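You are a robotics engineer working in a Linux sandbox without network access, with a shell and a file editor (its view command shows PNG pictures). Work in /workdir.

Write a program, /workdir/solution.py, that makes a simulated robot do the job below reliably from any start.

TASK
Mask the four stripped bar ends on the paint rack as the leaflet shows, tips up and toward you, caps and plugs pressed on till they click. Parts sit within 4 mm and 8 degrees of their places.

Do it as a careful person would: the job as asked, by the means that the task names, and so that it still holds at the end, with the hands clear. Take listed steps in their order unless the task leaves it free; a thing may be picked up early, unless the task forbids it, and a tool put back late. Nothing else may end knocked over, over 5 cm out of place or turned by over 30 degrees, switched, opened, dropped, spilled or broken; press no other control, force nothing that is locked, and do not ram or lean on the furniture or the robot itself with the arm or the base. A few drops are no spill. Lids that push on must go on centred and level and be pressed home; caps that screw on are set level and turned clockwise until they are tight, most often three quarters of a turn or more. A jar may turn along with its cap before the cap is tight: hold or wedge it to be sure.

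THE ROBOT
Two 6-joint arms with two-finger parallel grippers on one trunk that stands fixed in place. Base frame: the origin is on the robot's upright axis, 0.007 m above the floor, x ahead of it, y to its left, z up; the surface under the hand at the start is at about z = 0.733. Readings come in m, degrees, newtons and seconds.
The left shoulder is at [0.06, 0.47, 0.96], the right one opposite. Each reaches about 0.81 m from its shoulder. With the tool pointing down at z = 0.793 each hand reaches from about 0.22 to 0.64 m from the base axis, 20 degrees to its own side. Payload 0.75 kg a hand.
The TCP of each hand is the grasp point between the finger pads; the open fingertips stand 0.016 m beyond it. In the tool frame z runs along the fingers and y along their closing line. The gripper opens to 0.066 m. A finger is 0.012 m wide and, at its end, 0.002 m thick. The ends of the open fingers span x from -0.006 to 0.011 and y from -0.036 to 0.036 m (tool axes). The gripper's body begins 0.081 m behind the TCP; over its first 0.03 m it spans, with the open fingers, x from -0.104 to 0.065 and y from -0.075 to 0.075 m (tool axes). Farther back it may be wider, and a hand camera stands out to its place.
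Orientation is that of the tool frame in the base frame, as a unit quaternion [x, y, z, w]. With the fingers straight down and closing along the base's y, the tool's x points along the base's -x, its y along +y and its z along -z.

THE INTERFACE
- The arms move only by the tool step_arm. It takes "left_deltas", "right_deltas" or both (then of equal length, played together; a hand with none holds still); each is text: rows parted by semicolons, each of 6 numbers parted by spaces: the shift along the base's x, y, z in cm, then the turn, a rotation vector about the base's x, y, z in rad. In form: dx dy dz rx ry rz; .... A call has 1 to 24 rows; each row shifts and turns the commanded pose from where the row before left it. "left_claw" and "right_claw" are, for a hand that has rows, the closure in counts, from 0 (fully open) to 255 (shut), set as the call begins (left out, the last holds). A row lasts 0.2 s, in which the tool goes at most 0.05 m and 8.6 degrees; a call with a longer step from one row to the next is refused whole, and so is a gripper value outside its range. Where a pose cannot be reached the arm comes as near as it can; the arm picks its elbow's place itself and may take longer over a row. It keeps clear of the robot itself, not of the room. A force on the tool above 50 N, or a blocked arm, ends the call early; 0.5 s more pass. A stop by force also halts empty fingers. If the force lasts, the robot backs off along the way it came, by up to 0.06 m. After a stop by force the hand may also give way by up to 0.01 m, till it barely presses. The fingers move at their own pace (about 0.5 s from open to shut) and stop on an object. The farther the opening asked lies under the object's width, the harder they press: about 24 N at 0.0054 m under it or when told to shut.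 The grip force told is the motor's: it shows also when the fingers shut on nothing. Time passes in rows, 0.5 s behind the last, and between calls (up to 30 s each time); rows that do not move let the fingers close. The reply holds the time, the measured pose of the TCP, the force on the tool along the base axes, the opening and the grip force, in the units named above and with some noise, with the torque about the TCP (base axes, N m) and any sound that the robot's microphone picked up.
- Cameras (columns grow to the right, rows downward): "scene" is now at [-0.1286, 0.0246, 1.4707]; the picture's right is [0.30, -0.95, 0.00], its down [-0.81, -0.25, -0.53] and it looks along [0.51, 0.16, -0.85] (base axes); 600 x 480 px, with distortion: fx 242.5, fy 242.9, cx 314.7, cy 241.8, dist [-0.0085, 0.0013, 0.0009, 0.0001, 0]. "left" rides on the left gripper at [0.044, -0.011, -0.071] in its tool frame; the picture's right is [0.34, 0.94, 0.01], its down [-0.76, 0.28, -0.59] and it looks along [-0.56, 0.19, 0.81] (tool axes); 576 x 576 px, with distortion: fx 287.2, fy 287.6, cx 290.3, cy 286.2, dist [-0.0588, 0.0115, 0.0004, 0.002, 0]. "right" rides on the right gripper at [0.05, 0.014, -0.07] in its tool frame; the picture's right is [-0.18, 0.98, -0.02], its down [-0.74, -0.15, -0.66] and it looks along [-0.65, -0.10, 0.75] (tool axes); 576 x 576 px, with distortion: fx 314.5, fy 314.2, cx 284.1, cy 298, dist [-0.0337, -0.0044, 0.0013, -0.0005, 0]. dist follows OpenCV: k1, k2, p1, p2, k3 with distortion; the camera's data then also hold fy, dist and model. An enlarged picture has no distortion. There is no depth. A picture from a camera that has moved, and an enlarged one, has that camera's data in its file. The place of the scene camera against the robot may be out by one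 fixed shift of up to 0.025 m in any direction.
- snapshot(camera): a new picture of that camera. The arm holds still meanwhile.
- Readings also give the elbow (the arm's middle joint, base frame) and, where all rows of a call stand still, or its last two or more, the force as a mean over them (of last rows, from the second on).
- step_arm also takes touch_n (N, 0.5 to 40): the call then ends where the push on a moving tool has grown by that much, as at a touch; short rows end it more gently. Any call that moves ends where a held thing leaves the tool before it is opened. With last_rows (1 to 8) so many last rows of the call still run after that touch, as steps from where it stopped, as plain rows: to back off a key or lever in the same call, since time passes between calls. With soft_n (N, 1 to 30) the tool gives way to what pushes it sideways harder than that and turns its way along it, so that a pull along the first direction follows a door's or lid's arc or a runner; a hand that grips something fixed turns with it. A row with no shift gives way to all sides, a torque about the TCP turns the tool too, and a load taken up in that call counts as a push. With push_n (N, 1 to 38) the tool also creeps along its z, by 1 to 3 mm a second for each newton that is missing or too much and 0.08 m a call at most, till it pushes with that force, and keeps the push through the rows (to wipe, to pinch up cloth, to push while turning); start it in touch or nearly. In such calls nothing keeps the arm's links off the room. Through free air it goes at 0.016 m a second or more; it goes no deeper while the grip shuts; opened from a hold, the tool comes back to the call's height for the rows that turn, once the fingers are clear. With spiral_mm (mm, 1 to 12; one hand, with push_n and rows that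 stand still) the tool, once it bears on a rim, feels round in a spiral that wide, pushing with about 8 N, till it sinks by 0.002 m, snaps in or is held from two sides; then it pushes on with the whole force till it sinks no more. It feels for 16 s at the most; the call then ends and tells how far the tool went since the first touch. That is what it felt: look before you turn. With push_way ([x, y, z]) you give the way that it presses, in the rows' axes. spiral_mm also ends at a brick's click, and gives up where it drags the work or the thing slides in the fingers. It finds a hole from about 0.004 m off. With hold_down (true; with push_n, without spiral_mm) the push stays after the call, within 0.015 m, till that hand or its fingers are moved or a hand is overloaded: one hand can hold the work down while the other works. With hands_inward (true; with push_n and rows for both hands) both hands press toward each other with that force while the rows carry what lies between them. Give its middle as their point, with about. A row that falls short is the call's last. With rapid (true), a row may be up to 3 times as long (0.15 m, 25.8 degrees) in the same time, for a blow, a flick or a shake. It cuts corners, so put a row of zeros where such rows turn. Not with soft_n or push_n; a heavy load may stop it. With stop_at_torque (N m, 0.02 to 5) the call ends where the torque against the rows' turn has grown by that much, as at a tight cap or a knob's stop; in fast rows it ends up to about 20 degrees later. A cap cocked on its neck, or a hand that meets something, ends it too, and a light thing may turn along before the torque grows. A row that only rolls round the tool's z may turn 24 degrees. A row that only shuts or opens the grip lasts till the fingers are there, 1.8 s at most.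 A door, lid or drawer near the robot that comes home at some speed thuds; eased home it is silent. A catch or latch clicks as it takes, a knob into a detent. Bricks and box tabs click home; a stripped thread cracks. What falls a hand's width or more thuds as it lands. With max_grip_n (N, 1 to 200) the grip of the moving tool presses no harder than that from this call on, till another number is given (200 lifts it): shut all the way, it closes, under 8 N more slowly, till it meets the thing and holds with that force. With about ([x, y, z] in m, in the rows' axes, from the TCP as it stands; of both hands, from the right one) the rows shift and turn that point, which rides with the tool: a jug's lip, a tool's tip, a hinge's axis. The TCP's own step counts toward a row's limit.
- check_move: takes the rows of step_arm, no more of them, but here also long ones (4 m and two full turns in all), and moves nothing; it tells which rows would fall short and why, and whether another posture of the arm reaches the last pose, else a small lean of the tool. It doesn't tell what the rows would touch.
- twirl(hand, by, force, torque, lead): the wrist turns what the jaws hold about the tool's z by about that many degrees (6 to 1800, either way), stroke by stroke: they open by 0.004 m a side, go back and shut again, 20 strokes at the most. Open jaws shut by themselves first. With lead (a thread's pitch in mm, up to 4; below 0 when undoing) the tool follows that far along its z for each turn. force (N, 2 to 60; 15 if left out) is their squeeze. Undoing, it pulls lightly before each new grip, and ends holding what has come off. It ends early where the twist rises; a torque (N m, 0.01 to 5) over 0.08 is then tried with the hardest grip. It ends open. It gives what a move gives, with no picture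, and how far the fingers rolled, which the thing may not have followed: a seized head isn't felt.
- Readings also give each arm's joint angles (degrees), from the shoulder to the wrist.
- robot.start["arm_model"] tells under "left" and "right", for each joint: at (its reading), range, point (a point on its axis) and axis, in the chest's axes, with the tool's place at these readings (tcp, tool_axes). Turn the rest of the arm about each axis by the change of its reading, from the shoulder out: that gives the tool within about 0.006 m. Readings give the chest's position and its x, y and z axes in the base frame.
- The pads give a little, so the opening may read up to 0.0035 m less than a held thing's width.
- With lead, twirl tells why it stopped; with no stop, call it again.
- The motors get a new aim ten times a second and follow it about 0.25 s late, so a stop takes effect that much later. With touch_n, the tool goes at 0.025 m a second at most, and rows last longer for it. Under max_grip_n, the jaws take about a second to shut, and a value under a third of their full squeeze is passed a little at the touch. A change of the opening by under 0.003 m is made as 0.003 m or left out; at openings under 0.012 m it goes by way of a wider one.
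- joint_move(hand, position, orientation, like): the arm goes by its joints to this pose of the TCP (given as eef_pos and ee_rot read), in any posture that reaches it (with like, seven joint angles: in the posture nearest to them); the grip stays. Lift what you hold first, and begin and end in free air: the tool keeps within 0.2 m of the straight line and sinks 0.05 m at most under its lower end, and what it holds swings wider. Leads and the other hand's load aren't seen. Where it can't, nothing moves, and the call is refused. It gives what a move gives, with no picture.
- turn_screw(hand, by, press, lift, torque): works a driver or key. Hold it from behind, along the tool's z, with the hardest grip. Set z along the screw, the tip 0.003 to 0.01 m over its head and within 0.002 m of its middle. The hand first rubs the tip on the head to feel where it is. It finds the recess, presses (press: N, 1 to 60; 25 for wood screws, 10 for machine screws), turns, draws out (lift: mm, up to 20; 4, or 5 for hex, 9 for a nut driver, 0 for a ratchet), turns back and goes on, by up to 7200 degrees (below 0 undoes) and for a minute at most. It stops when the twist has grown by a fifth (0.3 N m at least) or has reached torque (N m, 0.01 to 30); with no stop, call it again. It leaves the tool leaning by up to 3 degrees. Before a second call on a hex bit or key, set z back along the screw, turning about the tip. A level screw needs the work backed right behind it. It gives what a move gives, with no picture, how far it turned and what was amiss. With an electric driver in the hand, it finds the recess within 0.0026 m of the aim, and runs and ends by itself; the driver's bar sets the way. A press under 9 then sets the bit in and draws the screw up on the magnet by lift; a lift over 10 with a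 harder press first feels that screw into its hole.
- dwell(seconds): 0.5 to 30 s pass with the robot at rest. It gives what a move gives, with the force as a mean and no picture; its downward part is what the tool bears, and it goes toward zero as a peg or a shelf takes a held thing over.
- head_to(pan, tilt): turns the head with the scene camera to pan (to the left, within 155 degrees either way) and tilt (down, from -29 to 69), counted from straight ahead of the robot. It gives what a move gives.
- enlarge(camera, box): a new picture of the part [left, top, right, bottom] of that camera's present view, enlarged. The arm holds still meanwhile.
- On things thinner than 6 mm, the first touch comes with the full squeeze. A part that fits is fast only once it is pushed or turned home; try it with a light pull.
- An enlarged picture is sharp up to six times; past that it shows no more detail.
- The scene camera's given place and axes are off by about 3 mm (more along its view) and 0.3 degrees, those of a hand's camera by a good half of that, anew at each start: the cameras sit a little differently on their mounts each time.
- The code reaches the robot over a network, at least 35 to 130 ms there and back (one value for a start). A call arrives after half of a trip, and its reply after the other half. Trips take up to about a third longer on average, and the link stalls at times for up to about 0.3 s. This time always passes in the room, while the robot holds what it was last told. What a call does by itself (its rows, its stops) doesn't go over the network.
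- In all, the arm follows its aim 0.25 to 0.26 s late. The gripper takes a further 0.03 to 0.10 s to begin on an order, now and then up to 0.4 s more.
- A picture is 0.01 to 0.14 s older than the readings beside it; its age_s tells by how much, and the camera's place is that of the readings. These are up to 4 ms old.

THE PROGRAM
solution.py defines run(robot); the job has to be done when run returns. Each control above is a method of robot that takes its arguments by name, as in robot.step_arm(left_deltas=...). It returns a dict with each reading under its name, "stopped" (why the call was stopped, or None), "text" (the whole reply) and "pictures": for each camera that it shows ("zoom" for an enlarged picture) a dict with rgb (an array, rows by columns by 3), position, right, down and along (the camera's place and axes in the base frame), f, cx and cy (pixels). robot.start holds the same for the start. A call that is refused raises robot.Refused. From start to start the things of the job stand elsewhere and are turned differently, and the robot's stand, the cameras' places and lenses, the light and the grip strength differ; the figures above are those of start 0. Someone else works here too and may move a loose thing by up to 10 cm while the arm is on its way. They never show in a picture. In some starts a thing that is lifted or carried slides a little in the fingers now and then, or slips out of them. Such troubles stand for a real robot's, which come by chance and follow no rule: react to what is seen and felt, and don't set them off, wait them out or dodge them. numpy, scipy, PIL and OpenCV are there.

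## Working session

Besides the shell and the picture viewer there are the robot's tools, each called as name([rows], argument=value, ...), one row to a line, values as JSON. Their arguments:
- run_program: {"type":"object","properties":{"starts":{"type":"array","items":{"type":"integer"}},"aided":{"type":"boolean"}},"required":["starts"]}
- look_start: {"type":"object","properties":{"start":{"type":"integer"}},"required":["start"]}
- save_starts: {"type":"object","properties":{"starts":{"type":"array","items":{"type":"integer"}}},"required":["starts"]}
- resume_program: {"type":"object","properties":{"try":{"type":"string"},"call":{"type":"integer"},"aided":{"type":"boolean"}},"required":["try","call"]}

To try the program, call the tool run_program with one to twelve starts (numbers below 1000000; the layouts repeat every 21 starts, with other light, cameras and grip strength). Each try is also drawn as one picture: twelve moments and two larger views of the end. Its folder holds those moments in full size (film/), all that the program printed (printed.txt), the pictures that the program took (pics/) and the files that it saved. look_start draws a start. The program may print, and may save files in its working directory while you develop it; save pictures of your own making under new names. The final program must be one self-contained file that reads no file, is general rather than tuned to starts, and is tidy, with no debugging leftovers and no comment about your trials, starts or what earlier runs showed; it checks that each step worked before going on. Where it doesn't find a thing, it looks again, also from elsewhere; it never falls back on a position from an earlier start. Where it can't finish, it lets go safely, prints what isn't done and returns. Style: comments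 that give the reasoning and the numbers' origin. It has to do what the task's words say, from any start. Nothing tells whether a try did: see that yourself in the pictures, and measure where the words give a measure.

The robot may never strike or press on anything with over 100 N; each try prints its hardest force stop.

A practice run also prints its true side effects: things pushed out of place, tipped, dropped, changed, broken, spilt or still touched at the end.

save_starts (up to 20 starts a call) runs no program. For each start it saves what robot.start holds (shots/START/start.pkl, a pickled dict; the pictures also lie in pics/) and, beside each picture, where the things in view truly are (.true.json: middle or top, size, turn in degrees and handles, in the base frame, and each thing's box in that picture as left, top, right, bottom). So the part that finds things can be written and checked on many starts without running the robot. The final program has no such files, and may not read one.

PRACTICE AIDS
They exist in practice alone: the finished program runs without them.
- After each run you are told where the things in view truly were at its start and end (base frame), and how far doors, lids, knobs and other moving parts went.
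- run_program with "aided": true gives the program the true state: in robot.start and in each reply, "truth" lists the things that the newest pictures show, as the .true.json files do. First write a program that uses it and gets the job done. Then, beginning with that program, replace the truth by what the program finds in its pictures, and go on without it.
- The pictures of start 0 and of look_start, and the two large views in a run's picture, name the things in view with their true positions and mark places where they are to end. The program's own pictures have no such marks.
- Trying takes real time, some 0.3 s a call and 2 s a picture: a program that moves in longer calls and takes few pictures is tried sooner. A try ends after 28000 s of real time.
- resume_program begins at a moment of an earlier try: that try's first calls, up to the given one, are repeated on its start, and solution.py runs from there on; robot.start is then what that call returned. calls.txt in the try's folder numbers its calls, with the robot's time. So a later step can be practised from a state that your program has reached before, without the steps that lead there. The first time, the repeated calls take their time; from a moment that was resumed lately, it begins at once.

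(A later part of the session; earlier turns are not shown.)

```bash
cd /workdir && ls && wc -l src/*.py && ls runs | tail -15
```

```text
data
dev
pics
runs
shots
solution.py
src
start0
tmp
tools
   114 src/a_base.py
   159 src/b_shape.py
    81 src/c_robot.py
   177 src/d_picture.py
   376 src/e_world.py
   284 src/f_search.py
   448 src/g_plan.py
   207 src/h_arm.py
   523 src/i_job.py
  2369 total
018_start19
019_start12
019_start3
020_start0
020_start1
020_start2
020_start4
020_start5
020_start6
020_start7
020_start8
mock0
mock12
mock3
mock7
```

```bash
cd /workdir && cat src/i_job.py
```

```text
# ---------------------------------------------------------------- the job

# How far under its width the grip is told to close on each kind, in mm. 3 mm gives about 6 N,
# which leaves the thin cap round; 8 mm gives the full force.
SQUEEZE = {"spindle": 8, "collar": 3.8, "bar": 8, "cap": 3, "plug": 8}
PATIENCE = {"spindle": 4, "collar": 2, "bar": 4, "cap": 2, "plug": 1}  # how often a stall is met with more force


def leaning(side, x, y, z, azimuth=0, lean=0):
    """A tool pose given for the right arm (m, degrees), mirrored for the left one."""
    mirror = -1 if side == "left" else 1
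    return frame([x, mirror * y, z], rot(EZ * mirror * azimuth * DEG) @ rot(EY * (180 - lean) * DEG))


def same_spin(kind, pose, like):
    """A part's pose with the spin of `like`, if the part is round."""
    return pose if kind == "bar" else spun(pose, like)


class Job:
    def __init__(self, robot):
        self.robot = robot
        self.world = World(robot.start)
        self.arms = {side: Arm(robot, self.world, side) for side in SIDES}
        self.wide = self.clutter = self.schedule = None
        self.tries = Counter()  # goes at mending each mounted part
        self.setbacks = 0       # mishaps since a part last went on

    # ---- getting about

    def travel(self, arm, tool, opening=None):
        """Take a hand, with what it holds, over everything to a pose in free air."""
        world, goal = self.world, arm.joints_for(tool, 0)
        if self.clutter is None:  # nothing is known yet, but the hands start well over the table
            return arm.follow(eased([arm.q] + joint_line(arm.q, goal))[1:])
        hand = [finger_points(arm.opening), finger_points(opening or arm.opening)]
        hand += [world.skin(thing.shape, inverse(arm.tool) @ world.pose(thing))[::7]
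                 for thing in world.known() if thing.hand == arm.side]
        room = Room(world, self.clutter)
        arm.follow(route(room, arm.side, arm.q, goal, np.vstack(hand + [body_points(world, arm.side)])), opening=opening)

    def park(self, *sides):
        """Over its own shoulder's line a hand is out of the scene camera's view and the other's way."""
        for side in sides:
            tool = leaning(side, .3, -.45, self.world.table + .31)
            if np.linalg.norm(self.arms[side].tool[:3, 3] - tool[:3, 3]) > .04:
                self.travel(self.arms[side], tool)

    # ---- looking

    def overview(self):
        """The whole work area from the scene camera, put together from six enlarged parts."""
        self.park(*SIDES)
        corners = np.array([(x, y, self.world.table) for x in (.2, .84) for y in (-.56, .56)])
        pixels = self.wide.project(apply(inverse(self.wide.told), corners))
        low, high = np.maximum(pixels.min(0), 0), np.minimum(pixels.max(0), self.wide.size)
        tile = self.wide.size * ((high - low) / (2.85, 1.9) / self.wide.size).max()
        boxes = [np.r_[u, v, u + tile[0], v + tile[1]] for v in (low[1], high[1] - tile[1])
                 for u in np.linspace(low[0], high[0] - tile[0], 3)]
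        picture = Picture("scene", stitched([
            self.robot.enlarge(camera="scene", box=[int(edge) for edge in box])["pictures"]["zoom"] for box in boxes]))
        self.world.prepare(picture)
        return picture

    def get_to_know(self):
        """Find the things, then learn where the hands truly are."""
        world = self.world
        self.park(*SIDES)
        self.robot.head_to(pan=(0, 9, -9)[self.setbacks % 3], tilt=50)
        self.wide = Picture("scene", self.robot.snapshot(camera="scene")["pictures"]["scene"])
        picture = self.overview()
        find_upright(world, picture)
        if len(world.known()) < len(world.things) / 2:
            raise Mishap("most of the parts don't show")
        self.clutter = Clutter(world, picture)
        for arm in self.arms.values():
            self.calibrate(arm)
        if len(world.known()) < len(world.things):
            picture = self.take_stock(np.ones_like(self.clutter.bare))
        self.clutter = Clutter(world, picture)
        self.schedule = Schedule(world, self.clutter)

    def viewpoints(self, side):
        """Tool poses in free air from which a hand's camera looks over the table."""
        room = Room(self.world, self.clutter)
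        grid = product((.28, .36, .44, .52), (-.42, -.3, -.18, -.06, .06), self.world.table + np.array([.17, .25]),
                       (-60, 10, 80, 140), (0, 22))
        tools = [leaning(side, *entry) for entry in grid]
        return [tool for tool in tools
                if posture_cost(arm_joints(side, tool)) < 1.5 and room.hand_cost(side, tool, WIDEST, -.03 * EZ) < .1]

    def calibrate(self, arm):
        """Learn an arm's joint offsets from the four views that tell the most."""
        world, useful = self.world, 0
        views = [(tool, world.preview(arm.side, arm_joints(arm.side, tool))) for tool in self.viewpoints(arm.side)]
        for _ in range(10):
            # A bearing is good to about 2 mrad.
            gains = [np.linalg.slogdet(np.eye(len(H)) + H @ world.P @ H.T / .002 ** 2)[1] * (len(H) >= 8) for _, H in views]
            self.travel(arm, views.pop(np.argmax(gains))[0])
            useful += len(world.observe(arm.picture(), world.known(), at_least=3)) >= 3
            if useful == 4:
                return self.park(arm.side)
        raise Mishap("the %s hand's camera doesn't show the parts" % arm.side)

    def look(self, arm, *bodies, but=()):
        """Look closely at some (kind, pose) and learn from what shows; returns the picture and the sightings."""
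        picture = arm.picture(np.vstack([self.world.skin(SHAPES[kind], pose)[::10] for kind, pose in bodies]))
        return picture, self.world.observe(picture, [thing for thing in self.world.known() if thing not in but])

    def look_at_held(self, arm, thing, *bodies, but=()):
        """See how a part sits in the fingers, where it may have slid or swung."""
        world = self.world
        held = inverse(arm.tool) @ world.pose(thing)
        to_origin = lever(held[:3, 3] - PAD)
        world.loosen(thing.slot, to_origin @ spread([.6, .1, .6], [.4, 1.2, .4]) @ to_origin.T)
        picture, seen = self.look(arm, (thing.kind, world.pose(thing)), *bodies, but=[thing, *but])
        poses = [arm.tool @ frame(PAD + EZ * slid * MM, rot(EY * swing * DEG)) @ frame(-PAD) @ held
                 for slid in (-4, 0, 4) for swing in range(-28, 29, 4)]
        near = world.match(picture, [thing]).get(thing)
        wide = world.sight(picture, thing, poses, 8 * MM, floor=.36)
        if wide and (not near or wide.merit > 1.2 * near.merit):
            world.put_in_hand(thing, arm.side, inverse(arm.tool) @ world.from_picture(picture, wide.pose), spread(3, 4))
            near = wide
        if not near or not world.absorb(picture, {thing: near}):
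            raise Mishap("the %s doesn't show in the hand" % thing.kind)
        return picture

    def look_at_seat(self, arm, thing, number):
        """See a held part and its seat in one picture; returns the seat."""
        world, kind = self.world, thing.kind
        bars = [world.mounted("bar", number)] if kind == "plug" else []
        picture = self.look_at_held(arm, thing, (kind, world.seat(kind, number) @ frame(EZ * TRAVEL[kind] * MM / 3)), but=bars)
        if not all(find_swung(world, picture, bar, 10) for bar in bars):
            raise Mishap("a bar end's mouth doesn't show where it was")
        return world.seat(kind, number)

    def inspect(self, arm, thing):
        """Look whether a part that was left on its seat is all the way on."""
        world, kind, number = self.world, thing.kind, thing.seat
        bars = [world.mounted("bar", number)] if kind == "plug" else []
        world.jostle(number)
        seat = world.seat(kind, number)
        picture, _ = self.look(arm, (kind, seat), (kind, seat @ frame(EZ * TRAVEL[kind] * MM)), but=[thing, *bars])
        if bars and find_swung(world, picture, thing, 20):
            world.observe(picture, bars)
        if not find_on_seat(world, picture, thing, number):
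            raise Mishap("the %s doesn't show on its seat" % kind)

    def take_stock(self, bare=None):
        """Look over the whole table for what has moved or gone missing; returns the picture."""
        world, bare = self.world, self.clutter.bare if bare is None else bare
        picture = self.overview()
        for bar in world.known("bar"):
            if bar.seat is not None and not find_swung(world, picture, bar, 30):
                find_swung(world, picture, bar, 180)
        seen = world.observe(picture, world.known())
        for thing in world.known()[::-1]:
            if thing is not world.rack and thing not in seen and not world.is_covered(thing) and world.in_view(picture, thing):
                thing.known = False
        world.prepare(picture)
        find_missing(world, picture, bare)
        self.search_by_hand(bare)
        return picture

    def search_by_hand(self, bare):
        """What the scene camera can't see may show to a hand. Each view takes in what the others left out."""
        world = self.world
        if len(world.known()) == len(world.things):
            return
        ground = np.array(list(product(np.arange(.22, .75, .03), np.arange(-.5, .51, .03), [world.table])))
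        views, unseen = [], np.ones(len(ground))
        for side in SIDES:
            for tool in self.viewpoints(side):
                camera = tool @ world.mounts[side]
                places, steep = apply(inverse(camera), ground), unit(camera[:3, 3] - ground)[:, 2]
                views.append((side, tool, (abs(places[:, :2]).max(1) < .85 * places[:, 2]) * (steep > .6) * steep))
        for _ in range(10):
            side, tool, shown = max(views, key=lambda view: view[2] @ unseen)
            unseen *= 1 - shown
            self.park(*set(SIDES) - {side})
            self.travel(self.arms[side], tool, WIDEST)
            picture = self.arms[side].picture()
            world.observe(picture, world.known())
            find_missing(world, picture, bare)
            if len(world.known()) == len(world.things):
                return
        raise Mishap("a %s is nowhere to be seen" % next(thing.kind for thing in world.things if not thing.known))

    # ---- handling

    def approach(self, arm, thing, carry, opening, way=None):
        """Hover over a part and look at it; returns the exact tool pose for the carry and the way back from it."""
        world, tool = self.world, carry.start @ inverse(carry.held)
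        way = way_up(tool) if way is None else way
        self.park(*set(SIDES) - {arm.side})
        self.travel(arm, shifted(tool, way), opening)
        world.loosen(thing.slot, spread([.7, .7, 0], [0, 0, .5]))
        if thing not in self.look(arm, (thing.kind, carry.start))[1] and thing.seat is None:
            thing.known = False
            raise Mishap("the %s isn't where it was" % thing.kind)
        return same_spin(thing.kind, world.pose(thing), carry.start) @ inverse(carry.held), way

    def descend(self, arm, tool, way):
        if arm.correction(shifted(tool, way), PAD, unit(way), 3 * MM, .02)[0] > 1:
            arm.line(shifted(tool, .8 * way))
        arm.line(shifted(tool, unit(way) * MM), 8 * MM)
        arm.settle(tool, across=1 * MM, along=1 * MM)

    def let_go(self, arm, kind, way):
        arm.relax()
        arm.grip(WIDTH[kind] * self.world.scale * MM + 2 * PLAY)
        arm.line(shifted(arm.tool, way))

    def pick(self, arm, thing, carry):
        world, kind = self.world, thing.kind
        width = WIDTH[kind] * world.scale * MM
        tool, way = self.approach(arm, thing, carry, width + 2 * PLAY)
        self.descend(arm, tool, way)
        arm.grip(width - SQUEEZE[kind] * MM)
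        if not (arm.holds and -4.5 * MM < arm.opening - width < 2 * MM):  # the pads give by up to 3.5 mm
            self.let_go(arm, kind, way)
            raise Mishap("the fingers missed the %s" % kind)
        held = inverse(arm.tool) @ tool @ carry.held
        turn = rot(EY * twist_between(carry.held, held)[4])
        slid = (apply(held @ inverse(carry.held), PAD) - PAD) * [1, 0, 1]
        held = frame(PAD + slid, turn) @ frame(-PAD) @ carry.held
        to_origin = lever(held[:3, 3] - PAD)
        world.put_in_hand(thing, arm.side, held, to_origin @ spread([.5, .4, .5], [1, 1.5, 1]) @ to_origin.T)
        arm.line(shifted(arm.tool, way))
        self.look_at_held(arm, thing)

    def aim(self, arm, thing, pose):
        """The tool pose that puts the held part at this pose, and the part's origin in the tool."""
        now = self.world.pose(thing)
        held = inverse(arm.tool) @ now
        return same_spin(thing.kind, pose, now) @ inverse(held), held[:3, 3]

    def bring(self, arm, thing, carry, way):
        """Carry the held part to that far short of the carry's end."""
        held = same_spin(thing.kind, inverse(arm.tool) @ self.world.pose(thing), carry.held)
        self.travel(arm, shifted(carry.end @ inverse(held), way))

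    def set_down(self, arm, thing, carry):
        world, kind = self.world, thing.kind
        self.bring(arm, thing, carry, EZ * 20 * MM)
        with suppress(Mishap):  # even a part that doesn't show is safest on the table
            self.look_at_held(arm, thing)
        tool, point = self.aim(arm, thing, carry.end)
        arm.line(shifted(tool, EZ * 3 * MM), 8 * MM)
        arm.settle(shifted(tool, EZ * 3 * MM), point, across=3 * MM, along=2 * MM)
        arm.line(tool, strain=STILL)
        pose = world.pose(thing)
        if pose[2, 2] > .9:
            pose = standing(kind, np.r_[pose[:2, 3], world.table], heading(pose[:3, 0]))
        world.put_on_table(thing, pose, 3, lies_flat=pose[2, 2] > .9)
        self.let_go(arm, kind, way_up(tool))

    def line_up(self, arm, thing, number):
        """Hold a part 2 mm before its seat, by pictures that show both.

        Returns the tool's pose with the part home, the part's origin in the tool, and the seat's axis.
        """
        world, kind = self.world, thing.kind
        travel = TRAVEL[kind] * world.scale * MM
        for gap, across in ((8 * MM, 2 * MM), (2 * MM, .9 * MM)):
            seat = self.look_at_seat(arm, thing, number)
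            axis, (home, point) = seat[:3, 2], self.aim(arm, thing, seat)
            goal = shifted(home, axis * (travel + gap))
            if not np.isfinite(posture_cost(arm.joints_for(home, arm.q[3]), spare=0)):
                raise Mishap("the %s has turned too far in the fingers" % kind)
            if gap > 5 * MM:
                arm.line(goal, 6 * MM)
            arm.settle(goal, point, axis, across, gap / 4 + 1.3 * MM)
        return home, point, axis

    def slide(self, arm, home, point, axis, travel, end, patience):
        """Edge a part along its seat till it is `end` short of home; returns whether it has entered.

        Steps are short till it is past the chamfers. Each time it stalls it is wiggled, under 1.5 N more.
        """
        stalls, before, step = 0, np.inf, 0
        while True:
            left = (apply(arm.tool, point) - apply(home, point)) @ axis
            entered = left < travel - min(5 * MM, .6 * (travel - end))
            stalled = before - left < .25 * step
            stalls += stalled
            if left < end + .9 * MM or stalls > patience + entered:
                return entered
            before, step = left, min(left - end, 7 * MM if entered else 3.5 * MM)
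            q = arm.correction(shifted(home, axis * (left - step)), point, axis, (1.2 if entered else .6) * MM, .7 * MM)[1]
            arm.follow(arm.wiggle(q, point) if stalled else [q], strain=arm.pushing(-axis * 1.5 * stalls, point))

    def push_in(self, arm, home, point, axis):
        """Push a held plug till it clicks: gently, and flatter than its axis, or the bar end prises its cap off."""
        direction = -unit(axis * [1, 1, .6])
        arm.bear_on(arm.correction(home, point, axis, MM, MM)[1], direction, point, (1.5, 3, 4.5, 6, 8, 10, 12, 15))

    def slide_on(self, arm, thing, number, home, point, axis):
        """Slide a part that is lined up onto its seat; returns whether it is on.

        A part that catches on the rim turns in the fingers, or pushes a bar end aside, while the
        hand goes on as if all were well. So unless it clicks, a picture has to show it entered.
        """
        world, kind, snaps = self.world, thing.kind, self.world.snaps[number]
        travel, end = TRAVEL[kind] * world.scale * MM, let_go_at(world, kind)
        halt = travel - 9 * MM if kind == "bar" else end
        if not self.slide(arm, home, point, axis, travel, halt, PATIENCE[kind]):
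            return False
        if kind == "plug" and world.snaps[number] == snaps:
            self.push_in(arm, home, point, axis)
        if world.snaps[number] > snaps:
            return True
        world.jostle(number)
        seat = self.look_at_seat(arm, thing, number)
        place = (inverse(seat) @ world.pose(thing))[:3, 3]
        if np.hypot(*place[:2]) > 3.5 * MM or travel - place[2] < .4 * (travel - halt) - MM * (kind == "collar"):
            return False
        home, point = self.aim(arm, thing, seat)
        if kind == "bar":
            self.slide(arm, home, point, axis, travel, end, PATIENCE[kind])
        if kind == "collar":  # let go more than about 1.3 mm off centre, it cocks and hangs
            arm.settle(shifted(home, axis * end), point, axis, .6 * MM, 1.3 * MM, tries=10)
        return True

    def mount(self, arm, thing, carry, number):
        world, kind = self.world, thing.kind
        way = way_off(world, kind, carry.end)
        self.bring(arm, thing, carry, way)
        world.at_pin = number
        for _ in range(5):
            home, point, axis = self.line_up(arm, thing, number)
            try:
                if self.slide_on(arm, thing, number, home, point, axis):
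                    break
            except Mishap:
                if not arm.holds:
                    self.let_go(arm, kind, way)
                    raise
            arm.relax()
            arm.line(shifted(home, way - axis * 8 * MM), 6 * MM)
            world.jostle(number)
        else:
            raise Mishap("the %s doesn't go on" % kind)
        world.put_on_seat(thing, number, spun(world.seat(kind, number), world.pose(thing)))
        self.let_go(arm, kind, way - axis * let_go_at(world, kind))
        self.inspect(arm, thing)

    def get_at(self, thing, planner, way, without):
        """Hover over a mounted part; returns the arm, its exact tool pose at the part, and the way back."""
        world = self.world
        carry = planner.carry(planner.stations(Room(world, self.clutter, without), world.pose(thing), way))
        if not carry.side:
            raise Mishap("no hand can get at a mounted %s" % thing.kind)
        arm, world.at_pin = self.arms[carry.side], thing.seat
        return arm, *self.approach(arm, thing, carry, planner.ways.opening, way)

    def press(self, thing):
        """Press a cap or collar down with the fingertips. A grip would squash it."""
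        world, kind, tip = self.world, thing.kind, TIP_CORNERS[1]
        axis = world.seat(kind, thing.seat)[:3, 2]
        arm, tool, way = self.get_at(thing, Planner(world, kind, presses(kind, world.scale)), axis * .025,
                                     [thing, world.mounted("spindle", thing.seat)])
        arm.line(shifted(tool, axis * 3 * MM), 8 * MM)
        arm.settle(shifted(tool, axis * 2.5 * MM), tip, axis, 1.5 * MM, 2 * MM)
        stroke = np.clip(world.proud(thing), MM, 12 * MM)
        goal = shifted(tool, -axis * stroke)
        self.slide(arm, goal, tip, axis, stroke, MM, 3 if kind == "collar" else 0)
        if kind == "cap" and world.clicks_owed(thing.seat) > 0:
            arm.bear_on(arm.correction(goal, tip, axis, MM, MM)[1], -axis, tip, range(3, 34, 3))
        arm.relax()
        arm.line(shifted(tool, way))
        self.inspect(arm, thing)

    def remount(self, thing):
        """Lift off a cap or collar that is too cocked to be pressed, and put it on anew; False if no hand can."""
        planner, room, number = self.schedule.planners[thing.kind], self.schedule.room([thing]), thing.seat
        carry = planner.carry(planner.stations(room, self.world.pose(thing)), planner.seat_stations(room, number))
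        if carry.side:
            self.pick(self.arms[carry.side], thing, carry)
            self.mount(self.arms[carry.side], thing, carry, number)
        return bool(carry.side)

    def reseat(self, thing):
        """Take a mounted spindle, bar end or plug again and guide it home, a bar end square to the rack."""
        world, kind, number = self.world, thing.kind, thing.seat
        axis = world.seat(kind, number)[:3, 2]
        arm, tool, way = self.get_at(thing, self.schedule.planners[kind], axis * .03 if kind == "plug" else None, [thing])
        pose = world.pose(thing)
        self.descend(arm, tool, way)
        arm.grip((WIDTH[kind] * world.scale - (3 if kind == "bar" else SQUEEZE[kind])) * MM)
        seat = world.seat(kind, number)
        straight = pose if thing.home else shifted(seat, axis * world.proud(thing))
        home = spun(straight, seat if kind == "bar" else pose) @ inverse(pose) @ tool
        for _ in range(2):  # the second move makes up for what friction kept back
            arm.line(home, 4 * MM, strain=STILL)
        if kind == "bar":
            world.swing(number, -world.skew(thing))
        if not thing.home:
            home = shifted(home, -axis * world.proud(thing))
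            self.slide(arm, home, PAD, axis, world.proud(thing), 0, PATIENCE[kind])
        if kind == "plug":
            self.push_in(arm, home, PAD, axis)
        self.let_go(arm, kind, way)
        self.inspect(arm, thing)

    # ---- the whole

    def needs_press(self, thing):
        """Whether a part is on its seat but not home. A cap that has popped may need it anew."""
        world, number = self.world, thing.seat
        if number is None or thing.kind not in CLICKING or not thing.home:
            return number is not None and not thing.home
        plugged = world.mounted("plug", number)
        suspect = thing.kind == "plug" or world.pops[number] or not plugged
        return suspect and world.clicks_owed(number) > 0 and self.tries[thing, world.pops[number]] < (2 if plugged else 4)

    def is_askew(self, thing, degrees):
        return thing.kind == "bar" and thing.seat is not None and abs(self.world.skew(thing)) > degrees * DEG

    def mend(self, thing):
        """Have another go at a mounted part; False if it has had enough of them."""
        if self.tries[thing] >= 7:
            return False
        self.tries.update([thing, (thing, self.world.pops[thing.seat])])
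        if thing.kind not in ("cap", "collar"):
            self.reseat(thing)
        elif not (self.world.pose(thing)[2, 2] < np.cos((22 if thing.kind == "collar" else 10) * DEG) and self.remount(thing)):
            self.press(thing)
        return True

    def move_next(self, kind):
        thing, carry, number = self.schedule.next_carry(kind)
        arm = self.arms[carry.side]
        self.pick(arm, thing, carry)
        if number is None:
            self.set_down(arm, thing, carry)
        else:
            self.mount(arm, thing, carry, number)
            self.setbacks = 0

    def next_step(self):
        """Do the first thing that is still to be done; False if there is none."""
        world = self.world
        for kind in ORDER:
            if any((self.is_askew(thing, 6) or self.needs_press(thing)) and self.mend(thing) for thing in world.known(kind)):
                return True
            if world.open_seats(kind):
                self.move_next(kind)
                return True
            if kind != ORDER[-1] and not self.tries[kind]:  # each finished step is looked over once
                self.tries[kind] += 1
                self.take_stock()
                return True
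        self.take_stock()
        # A bar end that is 1.5 degrees off square has its plug 3 mm out of place.
        return (any(world.open_seats(kind) for kind in ORDER)
                or any((self.is_askew(thing, 1.5) or self.needs_press(thing)) and self.mend(thing) for thing in world.known()))

    def put_away(self, arm, thing):
        """Set a held part down on a free spot: upright if the hand can, else as it is held."""
        world, kind, pose = self.world, thing.kind, self.world.pose(thing)
        ways = Ways((inverse(arm.tool) @ pose)[None], np.zeros(1), arm.opening + 2 * PLAY)
        planner, room = Planner(world, kind, ways, [arm.side]), self.schedule.room(done=ORDER)
        for poses in (upright_poses(kind), *halfway_poses(world, kind), lying(world, kind, EZ * 4 * MM, -pose[2, :3], 45)):
            carry = planner.to_table(room, poses)
            if carry.side:
                return self.set_down(arm, thing, carry)
        raise Mishap("there is no place to set the %s down" % kind)

    def free_hands(self):
        for arm in self.arms.values():
            arm.relax()
            thing = self.world.held(arm.side)
            if thing and arm.holds:
                self.put_away(arm, thing)
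            elif thing:
                thing.known = False
            elif arm.holds:  # it was broken off while it gripped a part in its place
                arm.grip(arm.opening + 2 * PLAY)

    def undone(self):
        """What is still amiss, in words."""
        world = self.world
        faults = ["no %s on pin %d" % (kind, number + 1) for kind in ORDER for number in world.open_seats(kind)]
        faults += ["the %s on pin %d is out of place" % (thing.kind, thing.seat + 1) for thing in world.known()
                   if thing.seat is not None and (not thing.home or self.is_askew(thing, 4))]
        return faults + ["a click is missing on pin %d" % (number + 1) for number in range(4) if world.clicks_owed(number) > 0]

    def work(self):
        """Go through the job. After each mishap, free the hands, see how things stand and go on from there."""
        for _ in range(40):
            try:
                if self.schedule:
                    self.free_hands()
                    self.take_stock()
                else:
                    self.get_to_know()
                while self.next_step():
                    pass
                return
            except (Mishap, self.robot.Refused) as mishap:
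                print("Setback:", mishap)
                self.setbacks += 1
                if self.setbacks > 7:
                    return

    def finish(self):
        for _ in range(3):
            with suppress(Mishap, self.robot.Refused):
                self.free_hands()
                self.park(*SIDES)
                break
        faults = self.undone()
        print("Not done: " + "; ".join(faults) if faults else "All four bar ends are masked.")


def run(robot):
    cv2.setNumThreads(1)
    job = Job(robot)
    try:
        job.work()
    finally:
        job.finish()
```

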